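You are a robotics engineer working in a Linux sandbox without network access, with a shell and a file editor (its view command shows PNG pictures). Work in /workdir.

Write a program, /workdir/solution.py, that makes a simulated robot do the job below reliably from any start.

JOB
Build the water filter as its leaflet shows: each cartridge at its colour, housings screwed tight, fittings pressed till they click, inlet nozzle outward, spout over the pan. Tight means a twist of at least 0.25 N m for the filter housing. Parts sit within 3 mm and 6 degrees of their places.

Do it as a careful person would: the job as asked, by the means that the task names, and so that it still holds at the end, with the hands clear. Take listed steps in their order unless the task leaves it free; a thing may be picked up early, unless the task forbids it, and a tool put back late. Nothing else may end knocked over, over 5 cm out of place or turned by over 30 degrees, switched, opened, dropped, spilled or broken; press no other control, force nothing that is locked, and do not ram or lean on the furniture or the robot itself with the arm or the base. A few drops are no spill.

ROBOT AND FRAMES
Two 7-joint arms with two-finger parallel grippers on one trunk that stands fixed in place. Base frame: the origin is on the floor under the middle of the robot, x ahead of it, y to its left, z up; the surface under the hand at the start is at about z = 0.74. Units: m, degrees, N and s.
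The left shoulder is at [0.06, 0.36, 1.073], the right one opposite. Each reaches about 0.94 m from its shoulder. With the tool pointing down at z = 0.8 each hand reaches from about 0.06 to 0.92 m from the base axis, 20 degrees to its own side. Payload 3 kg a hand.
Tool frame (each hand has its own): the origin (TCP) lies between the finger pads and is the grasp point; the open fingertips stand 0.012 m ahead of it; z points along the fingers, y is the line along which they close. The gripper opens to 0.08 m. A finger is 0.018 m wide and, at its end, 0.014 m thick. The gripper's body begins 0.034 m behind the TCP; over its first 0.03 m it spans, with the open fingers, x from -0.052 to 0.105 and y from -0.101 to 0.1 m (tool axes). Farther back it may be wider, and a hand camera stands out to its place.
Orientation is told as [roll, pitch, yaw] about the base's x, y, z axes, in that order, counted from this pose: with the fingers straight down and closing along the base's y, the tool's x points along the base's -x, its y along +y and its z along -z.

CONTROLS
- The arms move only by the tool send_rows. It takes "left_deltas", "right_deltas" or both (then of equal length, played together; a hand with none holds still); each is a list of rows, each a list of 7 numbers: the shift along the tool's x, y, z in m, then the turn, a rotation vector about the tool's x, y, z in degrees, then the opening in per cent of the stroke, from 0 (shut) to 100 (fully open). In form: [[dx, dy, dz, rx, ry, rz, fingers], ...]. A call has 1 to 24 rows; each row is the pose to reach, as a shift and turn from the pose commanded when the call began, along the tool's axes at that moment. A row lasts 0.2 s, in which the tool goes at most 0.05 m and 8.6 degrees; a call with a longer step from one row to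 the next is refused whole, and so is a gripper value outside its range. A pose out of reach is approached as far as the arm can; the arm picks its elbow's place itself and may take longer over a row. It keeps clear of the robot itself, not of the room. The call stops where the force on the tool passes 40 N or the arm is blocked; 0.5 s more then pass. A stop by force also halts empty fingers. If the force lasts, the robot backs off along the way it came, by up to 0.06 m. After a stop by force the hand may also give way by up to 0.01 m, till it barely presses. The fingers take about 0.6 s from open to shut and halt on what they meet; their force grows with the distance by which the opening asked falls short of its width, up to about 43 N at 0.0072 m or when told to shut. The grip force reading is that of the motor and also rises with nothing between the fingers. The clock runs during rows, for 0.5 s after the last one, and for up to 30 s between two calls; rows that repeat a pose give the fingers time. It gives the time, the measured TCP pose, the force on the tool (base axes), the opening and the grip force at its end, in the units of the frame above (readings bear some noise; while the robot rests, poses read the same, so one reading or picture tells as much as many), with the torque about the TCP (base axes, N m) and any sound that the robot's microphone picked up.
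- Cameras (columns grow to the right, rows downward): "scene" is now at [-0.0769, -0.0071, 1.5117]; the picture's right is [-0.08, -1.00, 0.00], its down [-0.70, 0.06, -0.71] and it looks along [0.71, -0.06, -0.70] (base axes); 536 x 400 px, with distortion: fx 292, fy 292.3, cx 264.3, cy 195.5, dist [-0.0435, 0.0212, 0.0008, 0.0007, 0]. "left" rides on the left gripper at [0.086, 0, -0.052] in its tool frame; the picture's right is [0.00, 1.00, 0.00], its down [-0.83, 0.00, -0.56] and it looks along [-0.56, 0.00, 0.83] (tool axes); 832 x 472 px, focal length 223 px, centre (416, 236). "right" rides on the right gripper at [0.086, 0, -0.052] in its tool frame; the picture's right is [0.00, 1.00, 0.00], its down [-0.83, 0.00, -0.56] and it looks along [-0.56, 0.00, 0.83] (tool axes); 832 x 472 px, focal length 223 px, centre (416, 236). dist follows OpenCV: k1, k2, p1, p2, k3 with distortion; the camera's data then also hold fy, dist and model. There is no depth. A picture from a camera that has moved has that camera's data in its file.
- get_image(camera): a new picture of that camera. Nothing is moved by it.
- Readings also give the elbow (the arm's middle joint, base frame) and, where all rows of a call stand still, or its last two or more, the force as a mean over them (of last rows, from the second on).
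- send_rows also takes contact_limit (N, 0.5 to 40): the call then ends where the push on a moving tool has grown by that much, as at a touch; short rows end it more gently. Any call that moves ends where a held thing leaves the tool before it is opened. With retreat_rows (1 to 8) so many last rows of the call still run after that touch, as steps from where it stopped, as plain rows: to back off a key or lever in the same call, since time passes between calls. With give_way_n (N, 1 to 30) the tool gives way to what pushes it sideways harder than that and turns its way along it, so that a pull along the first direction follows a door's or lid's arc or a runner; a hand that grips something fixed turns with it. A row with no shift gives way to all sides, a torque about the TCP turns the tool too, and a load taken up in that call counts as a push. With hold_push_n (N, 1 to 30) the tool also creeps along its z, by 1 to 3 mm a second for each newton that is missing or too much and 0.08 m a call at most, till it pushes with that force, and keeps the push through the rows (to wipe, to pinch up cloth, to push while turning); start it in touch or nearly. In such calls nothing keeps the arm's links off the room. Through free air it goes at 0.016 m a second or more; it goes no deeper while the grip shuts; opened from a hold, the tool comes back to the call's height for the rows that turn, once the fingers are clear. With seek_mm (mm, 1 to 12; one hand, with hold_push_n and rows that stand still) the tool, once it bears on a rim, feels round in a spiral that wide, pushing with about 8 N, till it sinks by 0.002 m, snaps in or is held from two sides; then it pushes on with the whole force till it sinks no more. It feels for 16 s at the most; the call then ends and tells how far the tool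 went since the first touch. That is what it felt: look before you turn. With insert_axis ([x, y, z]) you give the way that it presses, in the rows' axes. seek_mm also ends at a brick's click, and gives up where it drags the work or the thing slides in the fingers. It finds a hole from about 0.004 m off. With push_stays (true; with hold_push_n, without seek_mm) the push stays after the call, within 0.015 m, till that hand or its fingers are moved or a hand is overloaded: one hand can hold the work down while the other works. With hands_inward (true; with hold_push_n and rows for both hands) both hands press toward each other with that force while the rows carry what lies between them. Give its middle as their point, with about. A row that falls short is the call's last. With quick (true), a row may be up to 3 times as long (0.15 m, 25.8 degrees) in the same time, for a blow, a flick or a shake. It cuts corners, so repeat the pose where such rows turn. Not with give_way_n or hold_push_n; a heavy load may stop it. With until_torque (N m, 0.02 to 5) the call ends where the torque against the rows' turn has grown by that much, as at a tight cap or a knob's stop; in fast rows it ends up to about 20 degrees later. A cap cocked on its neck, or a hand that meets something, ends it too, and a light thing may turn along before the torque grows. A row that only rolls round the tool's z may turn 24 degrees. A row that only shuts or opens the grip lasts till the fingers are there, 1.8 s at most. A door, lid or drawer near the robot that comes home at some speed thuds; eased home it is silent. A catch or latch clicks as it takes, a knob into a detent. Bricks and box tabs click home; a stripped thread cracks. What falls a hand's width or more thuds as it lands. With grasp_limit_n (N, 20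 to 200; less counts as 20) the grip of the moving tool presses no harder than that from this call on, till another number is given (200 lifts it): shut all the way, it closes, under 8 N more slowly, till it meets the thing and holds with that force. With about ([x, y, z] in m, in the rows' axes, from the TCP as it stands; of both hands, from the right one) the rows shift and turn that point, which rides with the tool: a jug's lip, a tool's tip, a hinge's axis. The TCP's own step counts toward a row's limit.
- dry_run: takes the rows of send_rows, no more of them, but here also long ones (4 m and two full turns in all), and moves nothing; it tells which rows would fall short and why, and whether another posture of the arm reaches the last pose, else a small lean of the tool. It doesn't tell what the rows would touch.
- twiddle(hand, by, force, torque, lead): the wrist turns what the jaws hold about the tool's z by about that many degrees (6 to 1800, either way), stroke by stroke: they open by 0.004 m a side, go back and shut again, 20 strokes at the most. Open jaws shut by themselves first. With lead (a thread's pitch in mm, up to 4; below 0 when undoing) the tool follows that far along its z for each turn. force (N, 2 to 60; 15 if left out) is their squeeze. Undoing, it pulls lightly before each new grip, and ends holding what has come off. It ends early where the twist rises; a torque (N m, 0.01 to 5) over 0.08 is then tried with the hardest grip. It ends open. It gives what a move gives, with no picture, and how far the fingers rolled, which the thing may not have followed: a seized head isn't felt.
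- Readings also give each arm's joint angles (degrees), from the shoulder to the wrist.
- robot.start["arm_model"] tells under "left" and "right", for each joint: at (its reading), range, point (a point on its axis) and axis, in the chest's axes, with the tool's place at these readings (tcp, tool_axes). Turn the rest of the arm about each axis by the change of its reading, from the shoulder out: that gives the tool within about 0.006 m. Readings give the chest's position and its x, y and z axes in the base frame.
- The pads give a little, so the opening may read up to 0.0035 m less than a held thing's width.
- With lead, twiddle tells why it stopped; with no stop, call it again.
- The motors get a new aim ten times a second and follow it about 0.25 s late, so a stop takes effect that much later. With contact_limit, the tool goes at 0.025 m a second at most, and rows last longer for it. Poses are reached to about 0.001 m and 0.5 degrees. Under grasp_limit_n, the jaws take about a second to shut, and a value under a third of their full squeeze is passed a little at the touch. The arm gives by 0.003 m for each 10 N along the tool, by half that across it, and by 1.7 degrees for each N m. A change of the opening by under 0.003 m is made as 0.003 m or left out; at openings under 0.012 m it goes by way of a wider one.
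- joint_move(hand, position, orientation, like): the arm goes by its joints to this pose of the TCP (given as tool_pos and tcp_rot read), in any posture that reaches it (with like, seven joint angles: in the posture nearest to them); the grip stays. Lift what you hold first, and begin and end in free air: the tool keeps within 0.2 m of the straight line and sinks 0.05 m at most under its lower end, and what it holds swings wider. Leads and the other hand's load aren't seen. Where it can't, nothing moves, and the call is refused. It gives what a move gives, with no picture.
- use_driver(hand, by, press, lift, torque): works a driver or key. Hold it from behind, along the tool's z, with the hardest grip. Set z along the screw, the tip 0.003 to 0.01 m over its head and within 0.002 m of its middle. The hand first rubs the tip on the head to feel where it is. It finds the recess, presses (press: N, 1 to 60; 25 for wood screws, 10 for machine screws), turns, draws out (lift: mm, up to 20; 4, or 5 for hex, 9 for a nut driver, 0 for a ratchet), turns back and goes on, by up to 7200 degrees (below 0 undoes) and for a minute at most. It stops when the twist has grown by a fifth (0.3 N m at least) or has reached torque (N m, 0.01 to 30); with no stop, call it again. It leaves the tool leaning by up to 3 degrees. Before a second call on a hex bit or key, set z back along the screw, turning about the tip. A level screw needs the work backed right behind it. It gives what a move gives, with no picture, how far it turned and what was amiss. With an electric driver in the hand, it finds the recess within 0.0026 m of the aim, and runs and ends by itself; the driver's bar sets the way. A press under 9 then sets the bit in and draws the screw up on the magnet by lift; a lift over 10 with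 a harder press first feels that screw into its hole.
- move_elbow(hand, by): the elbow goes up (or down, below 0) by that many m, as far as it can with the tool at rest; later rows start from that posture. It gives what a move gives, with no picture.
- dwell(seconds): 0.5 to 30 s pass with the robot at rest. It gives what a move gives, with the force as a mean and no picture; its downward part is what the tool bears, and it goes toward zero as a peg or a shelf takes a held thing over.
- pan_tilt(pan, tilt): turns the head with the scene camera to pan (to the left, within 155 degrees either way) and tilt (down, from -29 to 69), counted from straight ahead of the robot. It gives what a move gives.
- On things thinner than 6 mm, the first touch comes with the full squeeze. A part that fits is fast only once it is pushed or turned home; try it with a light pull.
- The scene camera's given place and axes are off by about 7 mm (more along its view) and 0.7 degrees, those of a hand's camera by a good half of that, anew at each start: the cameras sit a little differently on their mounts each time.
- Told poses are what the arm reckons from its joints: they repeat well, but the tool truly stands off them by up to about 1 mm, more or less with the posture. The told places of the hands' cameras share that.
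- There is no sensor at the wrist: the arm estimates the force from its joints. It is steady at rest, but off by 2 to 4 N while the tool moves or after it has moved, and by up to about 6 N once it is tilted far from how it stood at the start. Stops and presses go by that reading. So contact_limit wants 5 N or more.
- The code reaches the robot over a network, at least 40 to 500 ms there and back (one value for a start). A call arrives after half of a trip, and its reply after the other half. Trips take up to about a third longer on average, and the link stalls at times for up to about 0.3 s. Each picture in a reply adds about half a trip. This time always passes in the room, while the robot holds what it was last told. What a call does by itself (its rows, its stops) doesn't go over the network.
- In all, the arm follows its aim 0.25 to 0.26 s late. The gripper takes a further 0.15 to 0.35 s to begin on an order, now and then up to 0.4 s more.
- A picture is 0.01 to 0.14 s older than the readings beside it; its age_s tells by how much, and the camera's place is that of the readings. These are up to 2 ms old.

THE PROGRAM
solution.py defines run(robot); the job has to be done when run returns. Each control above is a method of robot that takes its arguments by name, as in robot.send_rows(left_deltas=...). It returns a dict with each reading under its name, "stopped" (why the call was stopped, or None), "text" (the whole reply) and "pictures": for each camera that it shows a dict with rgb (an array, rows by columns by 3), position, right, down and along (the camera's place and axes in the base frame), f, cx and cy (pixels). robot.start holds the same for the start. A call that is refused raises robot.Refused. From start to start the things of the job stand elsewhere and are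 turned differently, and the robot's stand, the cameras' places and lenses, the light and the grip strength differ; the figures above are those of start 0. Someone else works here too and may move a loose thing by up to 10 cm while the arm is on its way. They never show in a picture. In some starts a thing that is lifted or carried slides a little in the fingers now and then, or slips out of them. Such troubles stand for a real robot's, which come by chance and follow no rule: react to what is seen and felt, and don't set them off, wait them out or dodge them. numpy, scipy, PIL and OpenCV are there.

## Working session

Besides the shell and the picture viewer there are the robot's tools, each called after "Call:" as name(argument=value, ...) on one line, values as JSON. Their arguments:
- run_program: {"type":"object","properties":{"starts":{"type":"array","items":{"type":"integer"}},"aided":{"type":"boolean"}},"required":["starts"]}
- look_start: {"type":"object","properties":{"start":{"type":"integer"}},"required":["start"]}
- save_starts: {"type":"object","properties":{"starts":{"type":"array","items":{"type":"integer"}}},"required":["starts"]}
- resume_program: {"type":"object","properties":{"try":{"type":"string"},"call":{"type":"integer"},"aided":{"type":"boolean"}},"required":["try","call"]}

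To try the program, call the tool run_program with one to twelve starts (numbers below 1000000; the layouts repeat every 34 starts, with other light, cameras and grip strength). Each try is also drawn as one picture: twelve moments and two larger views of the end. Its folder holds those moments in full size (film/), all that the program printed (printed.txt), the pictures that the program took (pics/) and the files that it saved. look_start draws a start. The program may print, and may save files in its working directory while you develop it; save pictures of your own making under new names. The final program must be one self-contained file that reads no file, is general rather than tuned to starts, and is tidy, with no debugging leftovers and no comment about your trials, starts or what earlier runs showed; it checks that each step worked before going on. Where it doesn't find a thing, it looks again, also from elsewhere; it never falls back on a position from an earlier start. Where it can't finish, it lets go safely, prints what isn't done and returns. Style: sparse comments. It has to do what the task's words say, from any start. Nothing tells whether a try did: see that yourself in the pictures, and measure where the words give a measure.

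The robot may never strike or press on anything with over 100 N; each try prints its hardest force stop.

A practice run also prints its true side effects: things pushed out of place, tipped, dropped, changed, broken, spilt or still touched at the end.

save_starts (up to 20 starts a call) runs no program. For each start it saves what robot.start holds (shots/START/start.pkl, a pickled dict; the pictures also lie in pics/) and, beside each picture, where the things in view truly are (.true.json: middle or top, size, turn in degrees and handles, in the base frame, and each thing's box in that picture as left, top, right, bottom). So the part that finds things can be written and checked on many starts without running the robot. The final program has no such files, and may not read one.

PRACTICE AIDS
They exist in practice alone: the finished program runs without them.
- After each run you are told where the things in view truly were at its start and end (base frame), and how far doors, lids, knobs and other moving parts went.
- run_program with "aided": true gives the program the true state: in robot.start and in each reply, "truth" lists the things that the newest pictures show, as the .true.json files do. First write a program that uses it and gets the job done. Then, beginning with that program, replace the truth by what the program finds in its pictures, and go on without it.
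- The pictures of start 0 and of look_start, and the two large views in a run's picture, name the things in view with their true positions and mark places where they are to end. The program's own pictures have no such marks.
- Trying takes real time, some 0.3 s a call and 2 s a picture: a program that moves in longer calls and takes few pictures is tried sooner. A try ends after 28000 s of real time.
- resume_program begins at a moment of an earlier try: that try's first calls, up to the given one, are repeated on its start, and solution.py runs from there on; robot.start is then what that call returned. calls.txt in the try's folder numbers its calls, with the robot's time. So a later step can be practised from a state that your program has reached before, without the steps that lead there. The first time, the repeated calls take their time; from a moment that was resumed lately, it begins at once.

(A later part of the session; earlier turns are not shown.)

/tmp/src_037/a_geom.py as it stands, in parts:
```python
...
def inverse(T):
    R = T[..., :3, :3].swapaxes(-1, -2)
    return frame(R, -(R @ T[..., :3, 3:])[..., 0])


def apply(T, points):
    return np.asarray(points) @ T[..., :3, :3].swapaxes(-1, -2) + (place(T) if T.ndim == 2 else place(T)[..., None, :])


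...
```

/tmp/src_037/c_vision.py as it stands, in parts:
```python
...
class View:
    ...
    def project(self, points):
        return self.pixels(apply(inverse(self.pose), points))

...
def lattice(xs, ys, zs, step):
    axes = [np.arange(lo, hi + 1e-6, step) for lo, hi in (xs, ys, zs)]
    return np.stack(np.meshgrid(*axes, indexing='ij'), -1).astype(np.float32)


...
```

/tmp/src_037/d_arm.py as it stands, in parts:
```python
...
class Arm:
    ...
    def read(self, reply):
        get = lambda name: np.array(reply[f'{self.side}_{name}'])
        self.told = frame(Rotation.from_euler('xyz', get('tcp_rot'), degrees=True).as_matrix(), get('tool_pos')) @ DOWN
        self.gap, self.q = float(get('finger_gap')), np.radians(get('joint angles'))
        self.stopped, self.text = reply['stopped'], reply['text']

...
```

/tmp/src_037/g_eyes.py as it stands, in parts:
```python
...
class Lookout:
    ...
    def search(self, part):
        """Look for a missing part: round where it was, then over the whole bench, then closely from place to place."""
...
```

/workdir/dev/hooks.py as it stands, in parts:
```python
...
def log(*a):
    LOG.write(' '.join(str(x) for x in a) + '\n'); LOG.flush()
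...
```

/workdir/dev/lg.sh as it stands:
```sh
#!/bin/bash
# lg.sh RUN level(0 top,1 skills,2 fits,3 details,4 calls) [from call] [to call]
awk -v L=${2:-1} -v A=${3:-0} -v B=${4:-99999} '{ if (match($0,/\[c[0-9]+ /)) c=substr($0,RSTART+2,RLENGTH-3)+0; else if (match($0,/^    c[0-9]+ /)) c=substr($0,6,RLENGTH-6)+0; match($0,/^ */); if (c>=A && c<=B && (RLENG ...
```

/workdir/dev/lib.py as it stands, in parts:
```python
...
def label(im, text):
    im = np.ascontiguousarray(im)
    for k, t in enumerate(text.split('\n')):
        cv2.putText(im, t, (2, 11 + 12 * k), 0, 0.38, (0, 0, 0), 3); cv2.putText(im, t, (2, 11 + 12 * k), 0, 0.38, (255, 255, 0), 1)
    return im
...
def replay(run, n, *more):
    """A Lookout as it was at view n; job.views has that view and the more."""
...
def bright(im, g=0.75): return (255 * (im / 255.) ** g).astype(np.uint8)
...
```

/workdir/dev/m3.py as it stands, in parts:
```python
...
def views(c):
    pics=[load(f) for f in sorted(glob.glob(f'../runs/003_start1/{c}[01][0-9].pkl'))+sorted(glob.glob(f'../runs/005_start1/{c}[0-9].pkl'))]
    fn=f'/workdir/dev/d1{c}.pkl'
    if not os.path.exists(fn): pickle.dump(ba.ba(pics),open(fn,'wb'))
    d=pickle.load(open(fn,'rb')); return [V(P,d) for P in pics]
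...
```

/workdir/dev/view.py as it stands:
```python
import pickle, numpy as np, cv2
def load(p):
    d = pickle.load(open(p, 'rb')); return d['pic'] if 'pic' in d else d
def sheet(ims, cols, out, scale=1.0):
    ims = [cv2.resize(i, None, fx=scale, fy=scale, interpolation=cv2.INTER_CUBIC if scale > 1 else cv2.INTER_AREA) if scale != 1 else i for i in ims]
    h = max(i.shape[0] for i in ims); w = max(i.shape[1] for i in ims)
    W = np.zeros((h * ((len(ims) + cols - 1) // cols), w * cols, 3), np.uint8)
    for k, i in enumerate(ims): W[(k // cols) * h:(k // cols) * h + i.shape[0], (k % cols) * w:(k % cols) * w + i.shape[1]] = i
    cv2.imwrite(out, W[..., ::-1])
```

View /workdir/shots/192/pics/000_left.png

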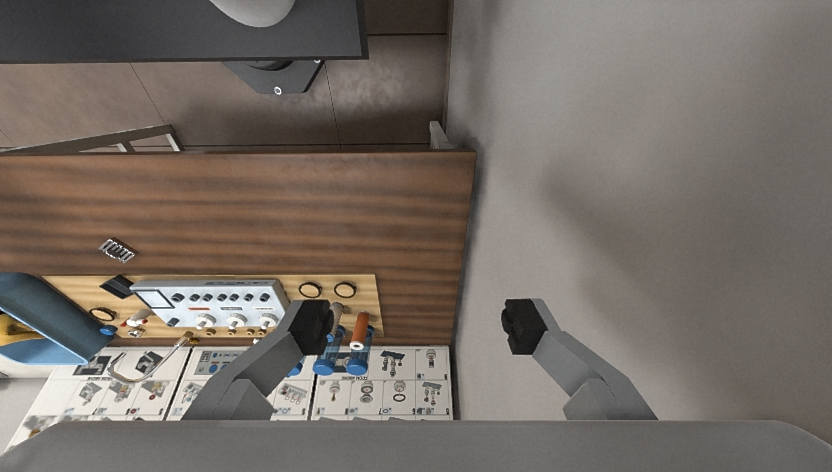

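```bash
cd /workdir && W=190 dev/lg.sh 037_start193 2 0 400 | grep -v 'register\|audit' | head -120
```

```text
CALIBRATE left 5 0.61 (678.5 -53.7 -0.4)
CALIBRATE right 5 0.61 (677.9 -54.7 -1.9)
  FOUND mineral cartridge (21.9 354.0 796.5) tilt 0 az -117 least 0.55 last q 0.68 e 0.58 f 0.80 s 8.2 lead 1.00
  FOUND filter housing (136.6 189.3 809.5) tilt 0 az -101 least 0.55 last q 0.50 e 0.44 f 0.23 s 8.5 lead 0.16
  FOUND filter housing (189.3 267.9 773.9) tilt 96 az 43 least 0.55 last q 0.50 e 0.44 f 0.23 s 8.5 lead 0.16
  FOUND carbon cartridge (74.7 243.0 796.5) tilt 0 az 171 least 0.55 last q 0.67 e 0.57 f 0.91 s 10.2 lead 1.00
  FOUND sediment cartridge (83.8 302.7 796.5) tilt 0 az 178 least 0.55 last q 0.62 e 0.52 f 0.92 s 8.6 lead 1.00
  FOUND spout (152.6 -185.9 829.9) tilt 2 az -141 least 0.55 last q 0.52 e 0.43 f 0.33 s 5.2 lead 0.37
  FOUND filter housing (162.6 360.0 776.5) tilt 90 az -155 least 0.48 last q 0.61 e 0.51 f 0.78 s 4.8 lead 0.25
  FOUND sealing ring (-45.2 340.4 760.0) tilt 0 az 97 least 0.6 last q 0.00 e 0.53 f -0.14 s 8.5 lead 1.00
  FOUND sealing ring (-45.0 250.4 760.0) tilt 0 az 71 least 0.6 last q 0.00 e 0.53 f -0.14 s 8.5 lead 1.00
  FOUND sealing ring (50.5 -365.6 760.0) tilt 0 az -78 least 0.6 last q 0.00 e 0.53 f -0.14 s 8.5 lead 1.00
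  FOUND spout collar (135.9 -330.0 762.5) tilt 0 az 4 least 0.6 last q 0.69 e 0.59 f 0.61 s 8.9 lead 0.37
  FOUND drip pan (-91.1 -243.6 758.5) tilt 16 az 172 least 0.6 last q 0.61 e 0.52 f 0.35 s 6.5 lead 0.22
  FOUND tap knob (153.4 -273.9 757.5) tilt 0 az -142 least 0.6 last q 0.66 e 0.56 f 0.75 s 8.0 lead 0.06
  FOUND link tube (211.7 -90.0 747.6) tilt 90 az 1 least 0.6 last q 0.61 e 0.51 f 0.91 s 9.6 lead 0.74
  FOUND link tube (211.7 104.6 747.6) tilt 90 az 144 least 0.6 last q 0.61 e 0.51 f 0.91 s 9.6 lead 0.74
  FOUND drip grid (-95.6 -381.7 761.3) tilt 0 az -174 least 0.6 last q 0.69 e 0.59 f 0.90 s 4.5 lead 0.16
  FOUND inlet elbow (50.5 -250.0 769.0) tilt 0 az -140 least 0.6 last q 0.66 e 0.56 f 0.73 s 6.2 lead 0.32
  FOUND inlet sieve (191.2 -412.7 753.0) tilt 180 az -75 least 0.6 last q 0.69 e 0.59 f 0.77 s 8.0 lead 1.00
  FOUND tap valve (176.1 51.0 757.8) tilt 90 az 156 least 0.54 last q 0.58 e 0.48 f 0.58 s 8.2 lead 0.02
  FOUND flush stopper (144.6 -138.3 756.8) tilt 90 az 16 least 0.54 last q 0.61 e 0.54 f 0.27 s 8.5 lead 0.33
MISSING [] [c41 t58.0 r403 u99]
== link tube (-50.0 92.0 797.7) [c41 t58.0 r403 u99]
  plan direct link tube (211.7 -90.0 747.6) tilt 90  none 0.3s
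  plan direct link tube (211.7 104.6 747.6) tilt 90  none 0.2s
  plan stand link tube (211.7 -90.0 747.6) tilt 90  none 0.4s
  plan stand link tube (211.7 104.6 747.6) tilt 90  none 0.3s
  plan fetch link tube (211.7 -90.0 747.6) tilt 90  5.7 r w51+16 lean 23 2.4s
  plan fetch link tube (211.7 104.6 747.6) tilt 90  none 1.1s
 TAKE fetch link tube 13.7 r w51+16 lean 23 tcp (-8.0 -1.0 -0.3) [c41 t58.0 r408 u102]
  LOCATE v[11, 12] link tube (211.7 -90.0 747.6) -> (211.8 -89.7 747.6) tilt 90 turn 0.1 q 0.74 e 0.64 f 0.94 s 2.7 lead 1.00
  INHAND v13 (-2.9 0.0 8.2) d [ 0.2 -0.8 -0.5] r [-5.9  0.4 13.8] #15 q 0.71 e 0.61 f 0.91 s 1.3 lead 1.00
 SET_DOWN  [c59 t112.0 r443 u104]
  carried to (-160.0 60.0 747.9) tilt 90 lean 22 [c64 t124.6 r457 u105]
  LOCATE v[14, 15] link tube (-159.5 59.8 748.6) -> (-159.4 59.0 747.6) tilt 90 turn 0.2 q 0.78 e 0.68 f 0.92 s 3.0 lead 1.00
== link tube (-50.0 92.0 797.7) [c73 t137.4 r470 u106]
  plan direct link tube (-159.4 59.0 747.6) tilt 90  4.4 r w51+16 lean 15 1.7s
  plan direct link tube (211.7 104.6 747.6) tilt 90  none 0.2s
 TAKE direct link tube 4.4 r w51+16 lean 15 tcp (-8.0 0.0 9.6) [c73 t137.4 r471 u108]
  LOCATE v[16, 17] link tube (-159.4 59.0 747.6) -> (-159.0 59.3 747.6) tilt 90 turn 0.2 q 0.73 e 0.63 f 0.96 s 2.3 lead 1.00
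  INHAND v18 (-7.2 0.0 10.8) d [-0.5  0.  -1.6] r [ 0.   0.4 -0. ] #0 q 0.65 e 0.55 f 0.52 s 0.9 lead 1.00
 INSERT link tube [c90 t161.8 r495 u110]
  carried to (-50.0 92.0 797.7) tilt 0 lean 75 [c94 t170.9 r505 u110]
  INHAND v19 (-7.7 0.0 9.2) d [ 0.4  0.1 -0.5] r [ 0.1 -0.3 -0. ] #0 q 0.83 e 0.73 f 0.71 s 0.9 lead 1.00
== link tube (-50.0 92.0 797.7) [c103 t186.5 r522 u111]
DONE link tube off [0. 0. 0.] turn 0.0 [c103 t186.5 r522 u111]
== link tube (-50.0 26.0 797.7) [c103 t186.5 r522 u111]
  plan direct link tube (211.7 104.6 747.6) tilt 90  none 0.2s
  plan stand link tube (211.7 104.6 747.6) tilt 90  none 0.2s
  plan fetch link tube (211.7 104.6 747.6) tilt 90  none 1.1s
 MAKE_ROOM  [c103 t186.5 r523 u112]
  plan direct link tube (211.7 104.6 747.6) tilt 90 w/o none 0.3s
  plan stand link tube (211.7 104.6 747.6) tilt 90 w/o none 0.3s
  plan fetch link tube (211.7 104.6 747.6) tilt 90 w/o 9.4 l w51+16 lean 30 2.6s
  plan direct link tube (211.7 104.6 747.6) tilt 90 w/o none 0.2s
  plan stand link tube (211.7 104.6 747.6) tilt 90 w/o none 0.2s
  plan fetch link tube (211.7 104.6 747.6) tilt 90 w/o none 0.6s
  plan direct link tube (211.7 104.6 747.6) tilt 90 w/o none 0.2s
  plan stand link tube (211.7 104.6 747.6) tilt 90 w/o none 0.2s
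  plan fetch link tube (211.7 104.6 747.6) tilt 90 w/o none 0.6s
  plan direct link tube (211.7 104.6 747.6) tilt 90 w/o none 0.2s
  plan stand link tube (211.7 104.6 747.6) tilt 90 w/o none 0.2s
  plan fetch link tube (211.7 104.6 747.6) tilt 90 w/o none 0.6s
  plan direct link tube (211.7 104.6 747.6) tilt 90 w/o none 0.2s
  plan stand link tube (211.7 104.6 747.6) tilt 90 w/o none 0.2s
  plan fetch link tube (211.7 104.6 747.6) tilt 90 w/o none 0.7s
  plan direct link tube (211.7 104.6 747.6) tilt 90 w/o none 0.3s
  plan stand link tube (211.7 104.6 747.6) tilt 90 w/o none 0.2s
  plan fetch link tube (211.7 104.6 747.6) tilt 90 w/o none 0.8s
  plan direct link tube (211.7 104.6 747.6) tilt 90 w/o none 0.4s
  plan stand link tube (211.7 104.6 747.6) tilt 90 w/o none 0.3s
  plan fetch link tube (211.7 104.6 747.6) tilt 90 w/o none 0.9s
  plan fetch tap valve (176.1 51.0 757.8) tilt 90  4.4 r w32+16 lean 29 5.3s
 TAKE fetch tap valve 12.4 r w32+16 lean 29 tcp (1.9 8.3 0.4) [c103 t186.5 r539 u122]
  LOCATE v[20, 21] tap valve (176.1 51.0 757.8) -> (175.9 51.1 757.8) tilt 90 turn 0.7 q 0.64 e 0.54 f 0.79 s 1.9 lead 0.05
 STUDY tap valve [c114 t212.7 r559 u123]
  LOCATE v[20, 22, 23, 24] tap valve (175.9 51.1 757.8) -> (176.6 51.4 757.8) tilt 90 turn 177.5 q 0.62 e 0.52 f 0.91 s 4.6 lead 0.04
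 TROUBLE the tap valve lies otherwise than it seemed
 RECOVER link tube [c129 t234.9 r579 u126]
== link tube (-50.0 26.0 797.7) [c130 t237.3 r580 u126]
  plan direct link tube (211.7 104.6 747.6) tilt 90  none 0.2s
  plan stand link tube (211.7 104.6 747.6) tilt 90  none 0.2s
  plan fetch link tube (211.7 104.6 747.6) tilt 90  none 0.6s
 MAKE_ROOM  [c130 t237.3 r581 u127]
  plan direct link tube (211.7 104.6 747.6) tilt 90 w/o none 0.2s
  plan stand link tube (211.7 104.6 747.6) tilt 90 w/o none 0.2s
  plan fetch link tube (211.7 104.6 747.6) tilt 90 w/o 9.4 l w51+16 lean 30 1.4s
  plan direct link tube (211.7 104.6 747.6) tilt 90 w/o none 0.2s
  plan stand link tube (211.7 104.6 747.6) tilt 90 w/o none 0.2s
  plan fetch link tube (211.7 104.6 747.6) tilt 90 w/o none 0.6s
  plan direct link tube (211.7 104.6 747.6) tilt 90 w/o none 0.2s
  plan stand link tube (211.7 104.6 747.6) tilt 90 w/o none 0.2s
  plan fetch link tube (211.7 104.6 747.6) tilt 90 w/o none 0.6s
  plan direct link tube (211.7 104.6 747.6) tilt 90 w/o none 0.2s
  plan stand link tube (211.7 104.6 747.6) tilt 90 w/o none 0.3s
  plan fetch link tube (211.7 104.6 747.6) tilt 90 w/o none 1.1s
  plan direct link tube (211.7 104.6 747.6) tilt 90 w/o none 0.4s
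  plan stand link tube (211.7 104.6 747.6) tilt 90 w/o none 0.2s
  plan fetch link tube (211.7 104.6 747.6) tilt 90 w/o none 0.6s
  plan direct link tube (211.7 104.6 747.6) tilt 90 w/o none 0.2s
  plan stand link tube (211.7 104.6 747.6) tilt 90 w/o none 0.2s
  plan fetch link tube (211.7 104.6 747.6) tilt 90 w/o none 1.2s
  plan direct link tube (211.7 104.6 747.6) tilt 90 w/o none 0.3s
  plan stand link tube (211.7 104.6 747.6) tilt 90 w/o none 0.4s
  plan fetch link tube (211.7 104.6 747.6) tilt 90 w/o none 0.8s
  plan fetch tap valve (176.6 51.4 757.8) tilt 90  4.4 r w32+16 lean 38 4.5s
 TAKE fetch tap valve 12.4 r w32+16 lean 38 tcp (0.2 9.3 -0.7) [c130 t237.3 r595 u136]
  LOCATE v[25, 26, 22, 23, 24] tap valve (176.6 51.4 757.8) -> (176.2 51.3 757.8) tilt 90 turn 1.1 q 0.65 e 0.55 f 0.91 s 5.6 lead 0.31
 STUDY tap valve [c149 t277.7 r619 u138]
  LOCATE v[27, 28, 29, 30] tap valve (176.2 51.3 757.8) -> (168.2 45.8 757.8) tilt 90 turn 74.8 q 0.69 e 0.59 f 0.92 s 4.4 lead 0.36
 TROUBLE the fingers have missed the tap valve
 RECOVER link tube [c164 t298.6 r636 u140]
== link tube (-50.0 26.0 797.7) [c165 t301.5 r638 u140]
  plan direct link tube (211.7 104.6 747.6) tilt 90  none 0.2s
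  plan stand link tube (211.7 104.6 747.6) tilt 90  none 0.2s
  plan fetch link tube (211.7 104.6 747.6) tilt 90  none 0.6s
 MAKE_ROOM  [c165 t301.5 r639 u141]
  plan direct link tube (211.7 104.6 747.6) tilt 90 w/o none 0.2s
  plan stand link tube (211.7 104.6 747.6) tilt 90 w/o none 0.2s
```

```bash
cd /workdir && W=190 dev/lg.sh 037_start193 2 166 1200 | grep -v 'register\|audit\|plan direct\|plan stand\|none [0-9.]*s\|RECOVER\|INHAND\|carried' | cut -c1-160 | head -90; W=150 dev/lg.sh 037_start193 4 312 330
```

```text
  LOCATE v[31, 32, 28, 29, 30] tap valve (168.2 45.8 757.8) -> (167.9 45.5 757.8) tilt 90 turn 0.6 q 0.63 e 0.53 f 0.89 s 5.3 lead 0.61
 STUDY tap valve [c184 t343.9 r677 u153]
  LOCATE v[33, 34, 35, 36] tap valve (167.9 45.5 757.8) -> (172.5 50.6 757.7) tilt 90 turn 61.6 q 0.67 e 0.57 f 0.94 s 5.3 lead 0.30
 TROUBLE the fingers have missed the tap valve
== link tube (-50.0 26.0 797.7) [c202 t368.0 r696 u156]
 MAKE_ROOM  [c202 t368.0 r697 u156]
  plan fetch link tube (211.7 104.6 747.6) tilt 90 w/o 9.4 l w51+16 lean 30 2.6s
  plan fetch tap valve (172.5 50.6 757.7) tilt 90  5.1 r w18+16 lean 30 4.8s
 TAKE fetch tap valve 13.1 r w18+16 lean 30 tcp (1.1 7.9 0.0) [c202 t368.0 r714 u165]
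  LOCATE v[37, 38, 34, 35, 36] tap valve (172.5 50.6 757.7) -> (172.5 50.3 757.8) tilt 90 turn 0.2 q 0.66 e 0.56 f 0.91 s 6.1 lead 0.70
 SET_DOWN  [c223 t408.9 r743 u167]
  LOCATE v[40, 41] tap valve (-160.1 -0.2 748.8) -> (-160.4 -0.9 748.8) tilt 90 turn 27.9 q 0.63 e 0.53 f 0.80 s 2.5 lead 0.22
== link tube (-50.0 26.0 797.7) [c237 t433.4 r767 u168]
 MAKE_ROOM  [c237 t433.4 r768 u169]
  plan fetch link tube (211.7 104.6 747.6) tilt 90 w/o 9.5 l w51+16 lean 30 1.3s
 TAKE stand filter housing 5.1 l w51+16 lean 0 tcp (0.0 0.0 35.4) [c237 t433.4 r786 u182]
  LOCATE v[42, 43] filter housing (136.6 189.3 809.5) -> (137.2 188.3 809.5) tilt 0 turn 0.0 q 0.59 e 0.49 f 0.74 s 2.7 lead 1.00
 SET_DOWN  [c257 t477.8 r818 u184]
  LOCATE v[45, 46] filter housing (-159.7 299.9 801.0) -> (-159.7 299.9 800.5) tilt 0 turn 0.1 q 0.70 e 0.60 f 0.83 s 3.4 lead 1.00
== link tube (-50.0 26.0 797.7) [c271 t500.9 r842 u186]
 MAKE_ROOM  [c271 t500.9 r843 u187]
  plan fetch link tube (211.7 104.6 747.6) tilt 90 w/o 9.5 l w51+16 lean 30 1.2s
  plan fetch link tube (211.7 104.6 747.6) tilt 90 w/o 9.5 l w51+16 lean 30 1.3s
  plan fetch filter housing (189.3 267.9 773.9) tilt 96  3.3 l w51+16 lean 16 1.9s
 TAKE fetch filter housing 11.3 l w51+16 lean 16 tcp (0.1 -8.0 6.8) [c271 t500.9 r850 u193]
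  LOCATE v[47, 48] filter housing (189.3 267.9 773.9) -> (189.1 267.4 774.2) tilt 97 turn 0.2 q 0.62 e 0.52 f 0.85 s 1.7 lead 0.60
 SET_DOWN  [c291 t535.6 r875 u195]
  LOCATE v[50, 51] filter housing (-160.0 480.2 768.3) -> (-159.1 483.9 767.5) tilt 90 turn 0.1 q 0.59 e 0.49 f 0.77 s 2.6 lead 0.91
== link tube (-50.0 26.0 797.7) [c305 t559.5 r897 u197]
  plan fetch link tube (211.7 104.6 747.6) tilt 90  9.5 l w51+16 lean 30 1.3s
 TAKE fetch link tube 17.5 l w51+16 lean 30 tcp (-8.0 7.0 15.7) [c305 t559.5 r899 u199]
  LOCATE v[52, 53] link tube (211.7 104.6 747.6) -> (212.0 103.9 747.6) tilt 90 turn 0.2 q 0.79 e 0.69 f 0.98 s 2.6 lead 1.00
 STUDY link tube [c322 t586.9 r917 u200]
  LOCATE v[54, 55, 56, 57] link tube (212.0 103.9 747.6) -> (222.1 111.6 749.6) tilt 91 turn 32.3 q 0.61 e 0.51 f 0.73 s 6.3 lead 0.93
 TROUBLE the fingers have missed the link tube
 RECONSIDER link tube [c344 t617.6 r942 u203]
== link tube (-50.0 26.0 797.7) [c347 t625.0 r947 u203]
  plan fetch link tube (222.1 111.6 749.6) tilt 91  9.5 l w31+16 lean 35 1.7s
 TAKE fetch link tube 17.5 l w31+16 lean 35 tcp (-10.0 18.9 1.1) [c347 t625.0 r949 u205]
  LOCATE v[58, 59, 55, 56, 57] link tube (222.1 111.6 749.6) -> (222.0 111.7 749.0) tilt 91 turn 2.7 q 0.64 e 0.54 f 0.76 s 7.2 lead 1.00
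 STUDY link tube [c363 t650.8 r966 u206]
  LOCATE v[60, 61, 62, 63] link tube (222.0 111.7 749.0) -> (224.5 107.7 752.2) tilt 92 turn 9.3 q 0.49 e 0.39 f 0.66 s 5.3 lead 0.60
 TROUBLE the fingers have missed the link tube
== link tube (-50.0 26.0 797.7) [c383 t680.2 r989 u209]
 MAKE_ROOM  [c383 t680.2 r990 u210]
 STUDY link tube [c383 t680.2 r991 u211]
  LOCATE v[64, 65, 66, 67] link tube (224.5 107.7 752.2) -> (224.7 107.6 751.3) tilt 103 turn 11.7 q 0.47 e 0.37 f 0.70 s 5.3 lead 0.72
 TROUBLE the link tube can't be got at
== link tube (-50.0 26.0 797.7) [c401 t706.2 r1012 u214]
 MAKE_ROOM  [c401 t706.2 r1014 u215]
 STUDY link tube [c401 t706.2 r1015 u216]
  LOCATE v[68, 69, 70, 71] link tube (224.7 107.6 751.3) -> (224.6 107.6 754.4) tilt 103 turn 3.1 q 0.43 e 0.33 f 0.70 s 5.9 lead 0.80
 TROUBLE the link tube can't be got at
== link tube (-50.0 26.0 797.7) [c419 t732.5 r1037 u219]
 MAKE_ROOM  [c419 t732.5 r1038 u220]
 STUDY link tube [c419 t732.5 r1039 u221]
  LOCATE v[72, 73, 74, 75] link tube (224.6 107.6 754.4) -> (224.4 107.7 754.7) tilt 101 turn 2.0 q 0.45 e 0.35 f 0.72 s 5.5 lead 0.75
 TROUBLE the link tube can't be got at
 RECONSIDER link tube [c440 t762.0 r1064 u224]
  FOUND mineral cartridge (22.1 353.8 796.5) tilt 0 az -121 least 0.55 last q 0.70 e 0.60 f 0.84 s 9.2 lead 1.00
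  FOUND filter housing (-158.7 483.7 767.6) tilt 90 az 163 least 0.55 last q 0.50 e 0.43 f 0.28 s 11.7 lead 0.19
  FOUND filter housing (-159.3 300.1 800.5) tilt 0 az -105 least 0.55 last q 0.50 e 0.43 f 0.28 s 11.7 lead 0.19
  FOUND carbon cartridge (74.9 243.1 796.5) tilt 0 az -174 least 0.55 last q 0.66 e 0.56 f 0.89 s 11.6 lead 1.00
  FOUND sediment cartridge (83.9 302.8 796.5) tilt 0 az 151 least 0.55 last q 0.59 e 0.49 f 0.94 s 11.5 lead 1.00
  FOUND spout (152.7 -185.8 829.9) tilt 2 az -150 least 0.55 last q 0.55 e 0.47 f 0.34 s 5.1 lead 0.35
  FOUND filter housing (162.7 360.3 776.6) tilt 90 az -155 least 0.48 last q 0.60 e 0.50 f 0.74 s 5.6 lead 0.23
  FOUND sealing ring (-45.0 340.2 760.0) tilt 0 az 100 least 0.6 last q 0.00 e 0.49 f -0.12 s 9.5 lead 1.00
  FOUND sealing ring (-44.7 250.1 760.0) tilt 0 az 36 least 0.6 last q 0.00 e 0.49 f -0.12 s 9.5 lead 1.00
  FOUND sealing ring (50.4 -365.9 760.0) tilt 0 az -101 least 0.6 last q 0.00 e 0.49 f -0.12 s 9.5 lead 1.00
  FOUND spout collar (135.8 -330.6 762.5) tilt 0 az -23 least 0.6 last q 0.69 e 0.59 f 0.59 s 10.0 lead 0.32
  FOUND tap knob (153.2 -274.3 757.5) tilt 0 az -176 least 0.6 last q 0.65 e 0.55 f 0.73 s 8.1 lead 0.02
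  FOUND drip grid (-94.7 -383.5 757.0) tilt 12 az 142 least 0.6 last q 0.80 e 0.70 f 0.86 s 7.8 lead 0.25
  FOUND inlet sieve (190.7 -413.2 753.0) tilt 0 az 87 least 0.6 last q 0.69 e 0.59 f 0.81 s 8.6 lead 1.00
  FOUND tap valve (-161.4 -0.1 748.8) tilt 90 az -159 least 0.6 last q 0.65 e 0.55 f 0.47 s 9.7 lead 0.28
  FOUND drip pan (-92.1 -243.0 758.8) tilt 16 az -173 least 0.54 last q 0.57 e 0.51 f 0.23 s 7.7 lead 0.13
  FOUND flush stopper (145.2 -138.7 756.7) tilt 90 az 14 least 0.54 last q 0.56 e 0.51 f 0.17 s 9.2 lead 0.19
  FOUND link tube (224.3 108.2 751.7) tilt 104 az 111 least 0.46 last q 0.54 e 0.44 f 0.79 s 10.3 lead 0.66
  FOUND inlet elbow (50.7 -250.3 769.0) tilt 0 az -108 least 0.46 last q 0.65 e 0.55 f 0.77 s 6.5 lead 0.42
== link tube (-50.0 26.0 797.7) [c512 t859.4 r1372 u379]
 MAKE_ROOM  [c512 t859.4 r1374 u380]
 STUDY link tube [c512 t859.4 r1375 u381]
  LOCATE v[94, 95, 96, 97] link tube (224.3 108.2 751.7) -> (225.0 107.9 748.5) tilt 90 turn 14.2 q 0.67 e 0.57 f 0.81 s 5.0 lead 0.87
 TROUBLE the link tube can't be got at
== inlet sieve (-50.0 150.0 792.5) [c531 t920.5 r1409 u384]
 MAKE_ROOM  [c531 t920.5 r1410 u385]
 TAKE stand spout collar 7.4 r w33+24 lean 0 tcp (-1.8 -0.8 7.6) [c531 t920.5 r1421 u393]
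  LOCATE v[98, 99] spout collar (135.8 -330.6 762.5) -> (136.3 -329.8 762.5) tilt 0 turn 0.0 q 0.77 e 0.67 f 0.71 s 2.2 lead 0.78
 SET_DOWN  [c550 t956.5 r1449 u394]
  LOCATE v[101, 102] spout collar (-159.8 120.2 746.4) -> (-160.4 119.9 744.5) tilt 0 turn 0.1 q 0.60 e 0.50 f 0.56 s 2.1 lead 0.72
== inlet sieve (-50.0 150.0 792.5) [c563 t981.2 r1473 u396]
    c312 572.2 l send_  p=(175.5 110.5 790.5) F=[-0.0, 1.0, 1.0] gap=67.3 
    c313 573.4 l dwell  p=(175.2 110.4 790.0) F=[-0.0, 1.0, 0.0] gap=67.3 
  LOCATE v[52, 53] link tube (211.7 104.6 747.6) -> (212.0 103.9 747.6) tilt 90 turn 0.2 q 0.79 e 0.69 f 0.98 s 2.6 lead 1.00
   audit v53 link 0.68/0.96/1.3
    c315 575.3 l send_  p=(175.2 110.4 790.0) F=[0.0, 1.0, 0.0] gap=67.3 
    c316 576.4 l send_  p=(185.0 109.0 774.1) F=[-0.0, 1.0, 1.0] gap=67.3 
    c317 578.3 l send_ {'contact_limit': 9} p=(192.5 108.2 758.7) F=[0.0, 1.0, 0.0] gap=67.3 
    c318 579.8 l send_ {'contact_limit': 7} p=(195.3 107.4 755.8) F=[-1.0, 1.0, 0.0] gap=67.3 
    c319 581.3 l send_  p=(195.4 107.7 756.0) F=[-1.0, 1.0, 0.0] gap=23.4 
    c320 583.1 l send_  p=(195.4 107.7 756.0) F=[-1.0, 1.0, -0.0] gap=67.3 
    c321 584.4 l send_ {'contact_limit': 9} p=(195.2 107.8 763.6) F=[-1.0, 1.0, -2.0] gap=67.3 
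    c322 586.9 l send_  p=(195.1 107.6 929.6) F=[-0.0, 2.0, -1.0] gap=67.3 
 STUDY link tube [c322 t586.9 r917 u200]
    c323 588.5 l joint  p=(158.6 105.6 799.6) F=[-0.0, 2.0, 1.0] gap=67.3 dq=0 
    c324 589.7 l dwell  p=(158.7 105.2 799.7) F=[-0.0, 1.0, 1.0] gap=67.3 
    c326 592.2 l send_  p=(158.5 105.3 879.1) F=[-0.0, 2.0, 1.0] gap=67.3 
    c327 594.0 l joint  p=(65.2 199.8 879.8) F=[1.0, -0.0, -1.0] gap=67.3 dq=0 
    c328 595.3 l send_  p=(65.4 199.4 831.5) F=[0.0, 0.0, 2.0] gap=67.3 
    c329 596.5 l dwell  p=(65.4 199.5 831.8) F=[0.0, 0.0, 1.0] gap=67.3 
```

```bash
cd /workdir && dev/py dev/ov.py 037_start193 link 53 55 95 96; cat dev/ov.py | head -40; W=190 dev/lg.sh 037_start193 2 700 900 | grep 'link\|TROUBLE' | grep -v 'plan direct\|plan stand\|==\|RECOVER' | cut -c1-160 | head -30
```

```text
# ov.py RUN name n n n n : whole views with one kind outlined
from lib import *
run,name=sys.argv[1:3]; out=[]
for n in map(int,sys.argv[3:]):
    job=replay(run,n); v=job.views[0]
    im=overlay(v,[(p.kind.solids,job.where(p)) for p in job.bench.parts if name in p.kind.name and p.pose is not None],0.003); out.append(label(bright(im)[:,116:716],f'v{n}'))
while len(out)>2 and len(out)%2: out.append(out[0]*0)
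cv2.imwrite('dev/o.png',np.vstack([np.hstack(out[k:k+2]) for k in range(0,len(out),2)])[...,::-1])
  LOCATE v[126, 127, 128, 129] link tube (224.9 107.5 748.4) -> (224.8 107.4 751.1) tilt 93 turn 8.7 q 0.57 e 0.47 f 0.68 s 5.3 lead 0.94
 TROUBLE the link tube can't be got at
 RECONSIDER link tube [c706 t1264.5 r1859 u503]
  FOUND link tube (224.5 108.1 751.2) tilt 97 az 112 least 0.54 last q 0.56 e 0.46 f 0.77 s 10.2 lead 0.63
  plan fetch link tube (224.5 108.1 751.2) tilt 97  13.1 l w31+16 lean 39 4.5s
 TAKE fetch link tube 21.1 l w31+16 lean 39 tcp (-10.1 18.5 0.6) [c778 t1365.5 r2157 u630]
  LOCATE v[148, 149] link tube (224.5 108.1 751.2) -> (225.2 107.5 752.4) tilt 94 turn 5.4 q 0.78 e 0.68 f 0.88 s 2.6 lead 1.00
 STUDY link tube [c798 t1426.5 r2175 u631]
  LOCATE v[150, 151, 152, 153] link tube (225.2 107.5 752.4) -> (225.7 102.5 755.2) tilt 101 turn 8.2 q 0.45 e 0.35 f 0.71 s 5.7 lead 0.69
 TROUBLE the fingers have missed the link tube
  plan fetch link tube (225.7 102.5 755.2) tilt 101  none 1.4s
  plan fetch link tube (225.7 102.5 755.2) tilt 101 w/o none 1.0s
 STUDY link tube [c816 t1451.6 r2192 u636]
  LOCATE v[154, 155, 156, 157] link tube (225.7 102.5 755.2) -> (224.9 102.7 756.7) tilt 93 turn 8.7 q 0.50 e 0.40 f 0.64 s 5.5 lead 0.84
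 TROUBLE the link tube can't be got at
  plan fetch link tube (224.9 102.7 756.7) tilt 93  none 1.3s
  plan fetch link tube (224.9 102.7 756.7) tilt 93 w/o none 1.2s
 STUDY link tube [c832 t1476.1 r2212 u643]
  LOCATE v[158, 159, 160, 161] link tube (224.9 102.7 756.7) -> (225.3 103.2 755.8) tilt 103 turn 10.5 q 0.46 e 0.36 f 0.71 s 5.5 lead 0.77
 TROUBLE the link tube can't be got at
  plan fetch link tube (225.3 103.2 755.8) tilt 103  none 1.3s
  plan fetch link tube (225.3 103.2 755.8) tilt 103 w/o none 1.3s
 STUDY link tube [c850 t1503.5 r2228 u648]
  LOCATE v[162, 163, 164, 165] link tube (225.3 103.2 755.8) -> (225.4 103.5 751.8) tilt 100 turn 3.8 q 0.43 e 0.33 f 0.64 s 5.7 lead 0.69
 TROUBLE the link tube can't be got at
 RECONSIDER link tube [c866 t1528.7 r2243 u651]
```

View /workdir/dev/o.png

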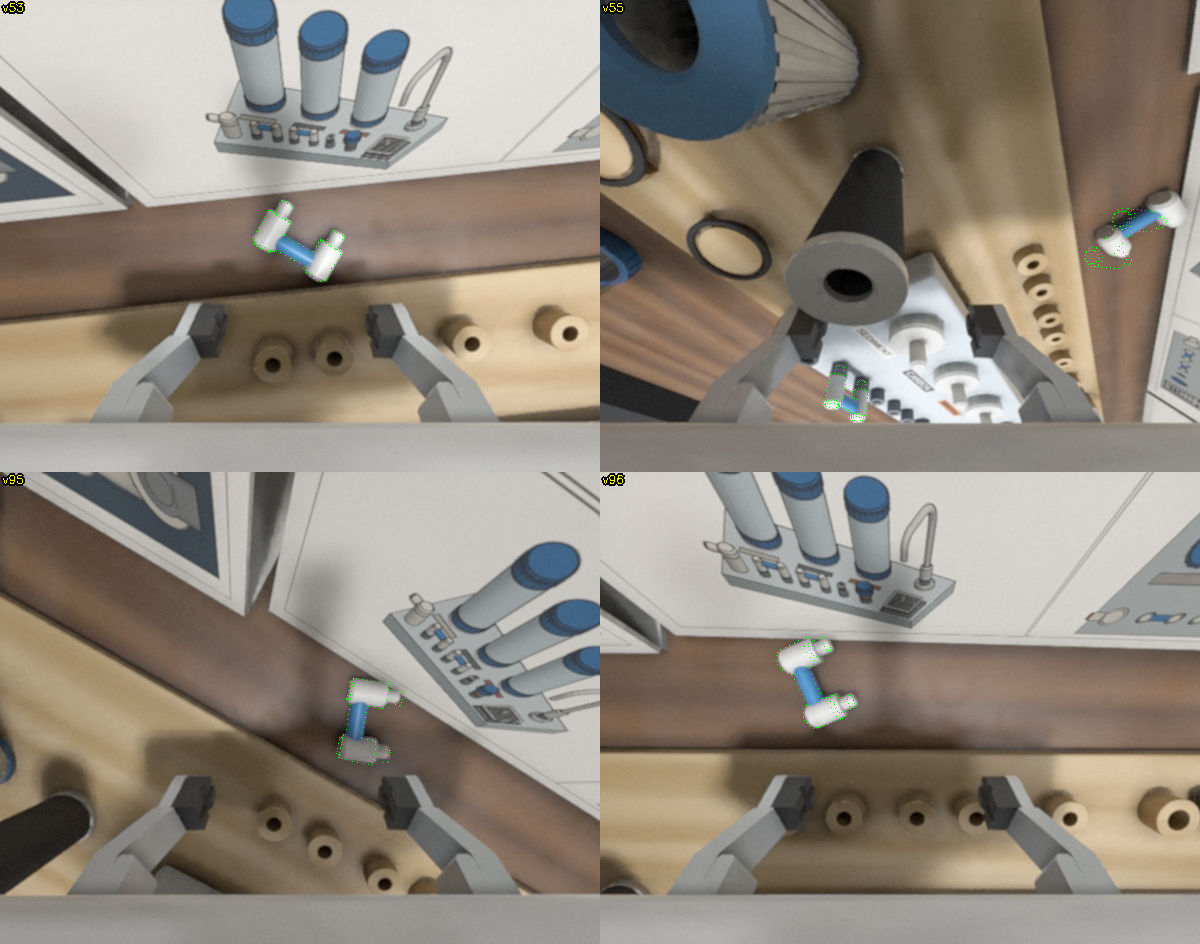

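```bash
cd /workdir && cat > dev/s2.py <<'EOF'
import glob,re,collections
rows=[]
for d in sorted(glob.glob('/workdir/runs/03[0-9]_*')):
    try: L=open(d+'/log.txt').read().split('\n')
    except: continue
    for i,l in enumerate(L):
        m=re.match(r' TAKE (\w+) (.*?) ([\d.]+) ([lr]) w(\d+)\+(\d+) lean (\d+) tcp \((.*?)\) \[c(\d+)',l)
        if not m: continue
        res='?';gap=None;pos=None;g0=None;inh=''
        for k in L[i+1:]:
            if k.startswith('  LOCATE') and pos is None:
                mm=re.search(r'-> \((.*?)\) tilt (\d+)',k); pos=mm.groups() if mm else ('lost','')
            mg=re.search(r'gap=([\d.]+)',k)
            if mg and res=='?':
                g=float(mg.group(1)); gap=g if gap is None else min(gap,g)
            if k.startswith('  INHAND'): res='ok'; inh=re.search(r'r \[(.*?)\]',k).group(1); break
            if k.startswith(' TROUBLE'): res=k[9:]; break
        rows.append((d.split('/')[-1][:3]+'/'+d.split('start')[-1],*m.groups(),pos,gap,res,inh))
import sys
for r in rows:
    if r[1]=='fetch' and r[2] in sys.argv[1].split(',') and ('ok' in r[12] or 'missed' in r[12] or 'slip' in r[12] or 'met' in r[12]) and float(r[3])>float(sys.argv[2]):
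        print(r[0],r[2][:5],r[3],r[4],'w'+r[5],'ln'+r[7],r[8],'c'+r[9],'@',r[10][0].replace('.0',''),r[11],r[12].replace('the fingers have ','')[:6])
c=collections.Counter((r[2],r[5],r[12][:26]) for r in rows if r[1]=='fetch' and r[2] in sys.argv[1].split(','))
print(sorted(c.items()))
EOF
dev/py dev/s2.py 'link tube' 13
```

```text
030/10 link  13.1 l w51 ln23 -8.0 -1.0 -0.3 c74 @ 208.2 52.6 747.6 50.7 ok
030/16 link  16.0 l w51 ln23 -11.0 2.6 9.6 c40 @ 176.3 70.7 752.9 23.8 missed
030/16 link  14.5 r w31 ln13 -10.0 -19.4 -0.9 c89 @ 169.6 72.4 759 29.0 ok
030/8 link  15.0 r w51 ln15 -8.0 -7.0 -8.5 c69 @ 110.4 100.3 756.6 40.6 ok
031/22 link  14.8 l w51 ln37 -10.0 4.0 10.5 c41 @ 209 18.1 747.6 23.6 missed
031/22 link  15.7 l w51 ln37 -10.0 3.9 10.6 c84 @ 218.5 26 751.2 0.0 missed
031/22 link  14.8 l w10 ln40 -8.0 3.8 7.4 c126 @ 225.5 38.6 756.4 7.8 ok
031/23 link  13.3 r w51 ln23 -8.0 -1.0 -0.3 c41 @ 211.6 -90.2 747.6 52.2 ok
032/22 link  14.1 l w51 ln30 -10.0 1.0 7.5 c41 @ 208.6 18.7 747.6 52.2 ok
032/23 link  14.0 r w51 ln23 -8.0 -1.0 -0.3 c41 @ 211.9 -90.1 747.6 52.2 ok
032/23 link  17.6 l w51 ln30 -8.0 7.0 15.7 c207 @ 212.1 103.8 747.6 22.6 missed
032/23 link  17.5 l w51 ln37 -8.0 6.0 14.0 c272 @ 221.9 110.9 748.5 23.4 missed
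032/23 link  17.6 l w31 ln42 -9.8 18.8 2.3 c314 @ 229.6 112.2 753.4 22.9 missed
032/23 link  16.4 l w31 ln35 -10.0 19.3 -0.0 c348 @ 228.5 110.4 760.1 29.8 ok
033/102 link  13.9 r w31 ln30 -10.0 20.7 0.0 c134 @ 185.4 -136.8 752.3 29.5 ok
033/107 link  16.6 l w31 ln8 -8.3 26.2 -3.4 c101 @ 191.7 127.8 752 29.4 ok
033/116 link  15.6 l w51 ln30 -8.9 3.5 14.0 c104 @ 175.8 -11.6 754 18.2 missed
036/144 link  13.2 l w51 ln15 -8.0 -5.0 -5.1 c139 @ 108.8 100.5 756.6 53.0 ok
036/146 link  13.3 l w51 ln30 -10.0 -1.0 -0.3 c74 @ 208.2 52.5 747.6 52.1 ok
036/152 link  16.2 l w31 ln12 -9.6 -23.8 1.5 c40 @ 177.1 70.5 752.9 23.3 missed
036/152 link  17.2 l w51 ln23 -11.6 4.4 13.0 c79 @ 176.7 76.2 753 17.7 missed
036/152 link  14.6 l w31 ln7 -7.7 -24.5 2.3 c110 @ 177.6 69.7 752.6 0.0 missed
036/152 link  13.9 l w31 ln38 -10.0 -20.7 0.0 c146 @ 190 87.3 751.9 30.2 ok
037/193 link  13.7 r w51 ln23 -8.0 -1.0 -0.3 c41 @ 211.8 -89.7 747.6 52.6 ok
037/193 link  17.5 l w51 ln30 -8.0 7.0 15.7 c305 @ 212 103.9 747.6 23.4 missed
037/193 link  17.5 l w31 ln35 -10.0 18.9 1.1 c347 @ 222 111.7 749 23.8 missed
037/193 link  21.1 l w31 ln39 -10.1 18.5 0.6 c778 @ 225.2 107.5 752.4 23.8 missed
[(('link tube', '10', 'ok'), 8), (('link tube', '15', 'ok'), 2), (('link tube', '31', 'ok'), 37), (('link tube', '31', 'the fingers have missed th'), 7), (('link tube', '31', 'the link tube lies otherwi'), 2), (('link tube', '31', 'there is no room for the f'), 1), (('link tube', '51', 'ok'), 36), (('link tube', '51', 'the fingers have missed th'), 10), (('link tube', '51', 'the link tube lies otherwi'), 2)]
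```

```bash
cd /workdir && dev/py dev/s2.py 'tap valve,flush stopper,inlet sieve,inlet elbow,spout collar,tap knob,drip pan,drip grid,sealing ring' 0 | grep -v ' ok$' | cut -c1-900; cat dev/lib.py | head -50
```

```text
030/4 tap v 12.0 l w32 ln22 -8.0 -1.9 0.6 c460 @ 195.5 55.7 748.7 16.7 missed
031/19 inlet 15.6 r w44 ln24 9.9 9.6 13.9 c372 @ 199.7 -253 753.9 28.7 missed
031/19 inlet 15.5 r w44 ln30 7.9 9.4 13.8 c392 @ 194.1 -253.1 753.9 0.0 missed
032/15 tap v 11.4 l w32 ln4 1.9 7.3 -0.3 c268 @ 196 88.4 748.8 16.8 missed
032/21 tap v 9.7 l w32 ln5 -4.0 4.1 0.0 c701 @ 220.9 127.8 748.8 0.0 the pa
032/22 flush 18.2 r w25 ln48 -5.3 -11.4 2.6 c324 @ 206.2 -241.2 747.8 19.8 missed
032/26 tap v 10.1 r w32 ln15 2.0 9.3 0.0 c366 @ 192.2 -8.4 748.8 40.7 met so
033/111 tap v 13.7 l w32 ln20 -9.9 -1.9 1.3 c368 @ 190.1 164.3 748.8 41.8 met so
036/140 tap v 11.6 l w32 ln20 1.8 -7.3 0.7 c275 @ 195 55.7 748.8 16.5 missed
037/185 tap v 12.2 l w32 ln2 2.0 8.3 -0.0 c268 @ 195.4 88.4 748.8 16.7 missed
037/193 tap v 12.4 r w32 ln38 0.2 9.3 -0.7 c130 @ 176.2 51.3 757.8 16.2 missed
037/193 tap v 12.2 l w32 ln29 1.9 8.3 -0.4 c165 @ 167.9 45.5 757.8 16.6 missed
037/195 tap v 10.5 r w32 ln2 1.9 -6.2 -0.5 c344 @ 104 -65.7 757.8 16.6 missed
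[(('drip grid', '48', 'the drip grid lies otherwi'), 2), (('flush stopper', '16', 'ok'), 23), (('flush stopper', '16', 'the flush stopper lies oth'), 3), (('flush stopper', '25', 'ok'), 22), (('flush stopper', '25', 'the arm was stopped on its'), 1), (('flush stopper', '25', 'the fingers have missed th'), 1), (('flush stopper', '25', "the flush stopper isn't wh"), 1), (('flush stopper', '25', 'the flush stopper lies oth'), 1), (('inlet elbow', '27', 'ok'), 15), (('inlet elbow', '27', 'the arm was stopped on its'), 1), (('inlet elbow', '40', 'ok'), 6), (('inlet elbow', '44', 'ok'), 1), (('inlet elbow', '44', 'the fingers have missed th'), 2), (('inlet elbow', '44', 'the inlet elbow lies other'), 1), (('inlet sieve', '11', 'ok'), 2), (('inlet sieve', '11', 'the inlet sieve lies other'), 1), (('inlet sieve', '26', 'ok'), 2), (('spout collar', '33', 'ok'), 8), (('spout collar', '33', 'the sp
import glob, pickle, os, time, sys
for _f in sorted(glob.glob('/workdir/src/[a-z]_*.py')): exec(compile(open(_f).read(), _f, 'exec'))
from view import sheet, load
np.set_printoptions(precision=3, suppress=True, linewidth=200)
CAM = frame(np.array([[0, 1, 0], [-0.8265, 0, -0.563], [-0.563, 0, 0.8265]]).T, (0.086, 0, -0.052))
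class FakeArm:
    def __init__(s, side): s.side = side; s.mount = CAM; s.anchor = SAME; s.gap = 0.08; s.balance = np.ones(3)
def campose(P):
    u, _, v = np.linalg.svd(np.c_[P['right'], P['down'], P['along']]); return frame(u @ v, P['position'])
def toolpose(r, side): return frame(Rotation.from_euler('xyz', r[side + '_tcp_rot'], degrees=True).as_matrix(), r[side + '_tool_pos']) @ DOWN
def mkview(arm, d, fix=SAME):
    arm.gap = d.get('gap', 0.08); arm.told = d['pose'] if 'pose' in d else fix @ campose(d['pic']) @ inverse(CAM)
    v = View(arm, d['pic']); v.target = d.get('target'); return v
def cal(arm, views, key):
    f = f'/workdir/dev/cache/cal{key}.pkl'
    if not os.path.exists(f):
        e = calibrate(arm, views); pickle.dump((arm.mount, arm.anchor, arm.balance, e), open(f, 'wb'))
    arm.mount, arm.anchor, arm.balance, arm.e = pickle.load(open(f, 'rb'))
def session(s):
    d = f'/workdir/runs/007_start{s}'; st = pickle.load(open(d + '/start.pkl', 'rb')); out = {}
    for c in 'LR':
        arm = FakeArm(c)
        for f in sorted(glob.glob(f'{d}/{c}_*.pkl'), key=lambda f: f[-7:]): out.setdefault(f.split('_')[-2], []).append(mkview(arm, pickle.load(open(f, 'rb'))))
        cal(arm, [v for v in out['base'] if v.arm is arm], f's{s}{c}')
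    for t in st['truth']: t['p'] = np.array(t['centre']) - place(st['S'])
    return st, out
SETS = {int(d.split('start')[1]): d for d in sorted(glob.glob('/workdir/runs/00[45]_start*')) if os.path.exists(d + '/R4.pkl')}
def survey(s):
    d = SETS[s]; st = pickle.load(open(d + '/start.pkl', 'rb')); out = []; r = pickle.load(open(f'/workdir/shots/{s}/start.pkl', 'rb'))
    for c, side in zip('LR', ('left', 'right')):
        arm = FakeArm(c); fix = toolpose(r, side) @ CAM @ inverse(campose(r['pictures'][side]))
        vs = [mkview(arm, pickle.load(open(f'{d}/{c}{k}.pkl', 'rb')), fix) for k in range(5)]; cal(arm, vs, f'{s}{c}'); out += vs
    st['S'] = shift(st['C'] - [0.0005, 0, 0])
    for t in st['truth']: t['p'] = np.array(t['centre']) - place(st['S'])
    return st, out
def outline_px(v, solids, T, step=0.001):
    eye = apply(inverse(T), place(v.pose)); P = np.vstack([s.outline(eye, step)[0] for s in solids])
    ok = (cast(solids, eye, P - eye, 1e-4) > 0.999) & (distance(solids, P) > -1e-4); P = apply(T, P[ok]); return P[apply(inverse(v.pose), P)[:, 2] > 0.01]
def draw(v, solids, T, half=None, size=240, step=0.001, centre=None):
    P = outline_px(v, solids, T, step); c = place(T) if centre is None else np.array(centre); eye = place(v.pose)
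    half = half or (norm(P - c).max() * 1.25 if len(P) else 0.03)
    a = unit(c - eye); r = unit(np.cross(a, Z + 0.05 * X)); d = np.cross(a, r); t = np.linspace(-half, half, size)
    im = cv2.remap(v.rgb, v.project(c + t[None, :, None] * r + t[:, None, None] * d).astype(np.float32), None, cv2.INTER_CUBIC)
    Q = eye + (P - eye) * (norm(c - eye) / ((P - eye) @ a))[:, None] - c
    uv = np.round((np.c_[Q @ r, Q @ d] / half + 1) / 2 * (size - 1)).astype(int); uv = uv[((uv >= 0) & (uv < size)).all(1)]
    im[uv[:, 1], uv[:, 0]] = (0, 255, 0); return im
def overlay(v, items, step=0.002):
    im = v.rgb.copy()
    for solids, T in items:
        uv = np.round(v.project(outline_px(v, solids, T, step))).astype(int); uv = uv[((uv >= 0) & (uv < v.size)).all(1)]; im[uv[:, 1], uv[:, 0]] = (0, 255, 0)
```

```bash
cd /workdir && cat > dev/s3.py <<'EOF'
from lib import *
out=[]
for run,ns in (('037_start193',(96,4,5,10)),('037_start197',(4,5,9,10))):
  for n in ns:
    v=replay(run,n).views[0]
    g=lattice((0.17,0.29),(-0.5,0.5),(0.74,0.74),0.00085)[:,::-1,0][::-1]
    q=apply(inverse(v.pose),g); im=cv2.remap(v.rgb,v.project(g).astype(np.float32),None,cv2.INTER_LINEAR); im[q[...,2]<0.01]=0
    im=bright(im).copy(); r=int(round((g[0,0,0]-0.239)/0.00085)); im[r,::4]=(0,255,0); out.append(label(im,f'{run[-3:]} v{n}'))
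cv2.imwrite('dev/o.png',np.vstack(out)[...,::-1])
EOF
dev/py dev/s3.py
```

```text
(no output)
```

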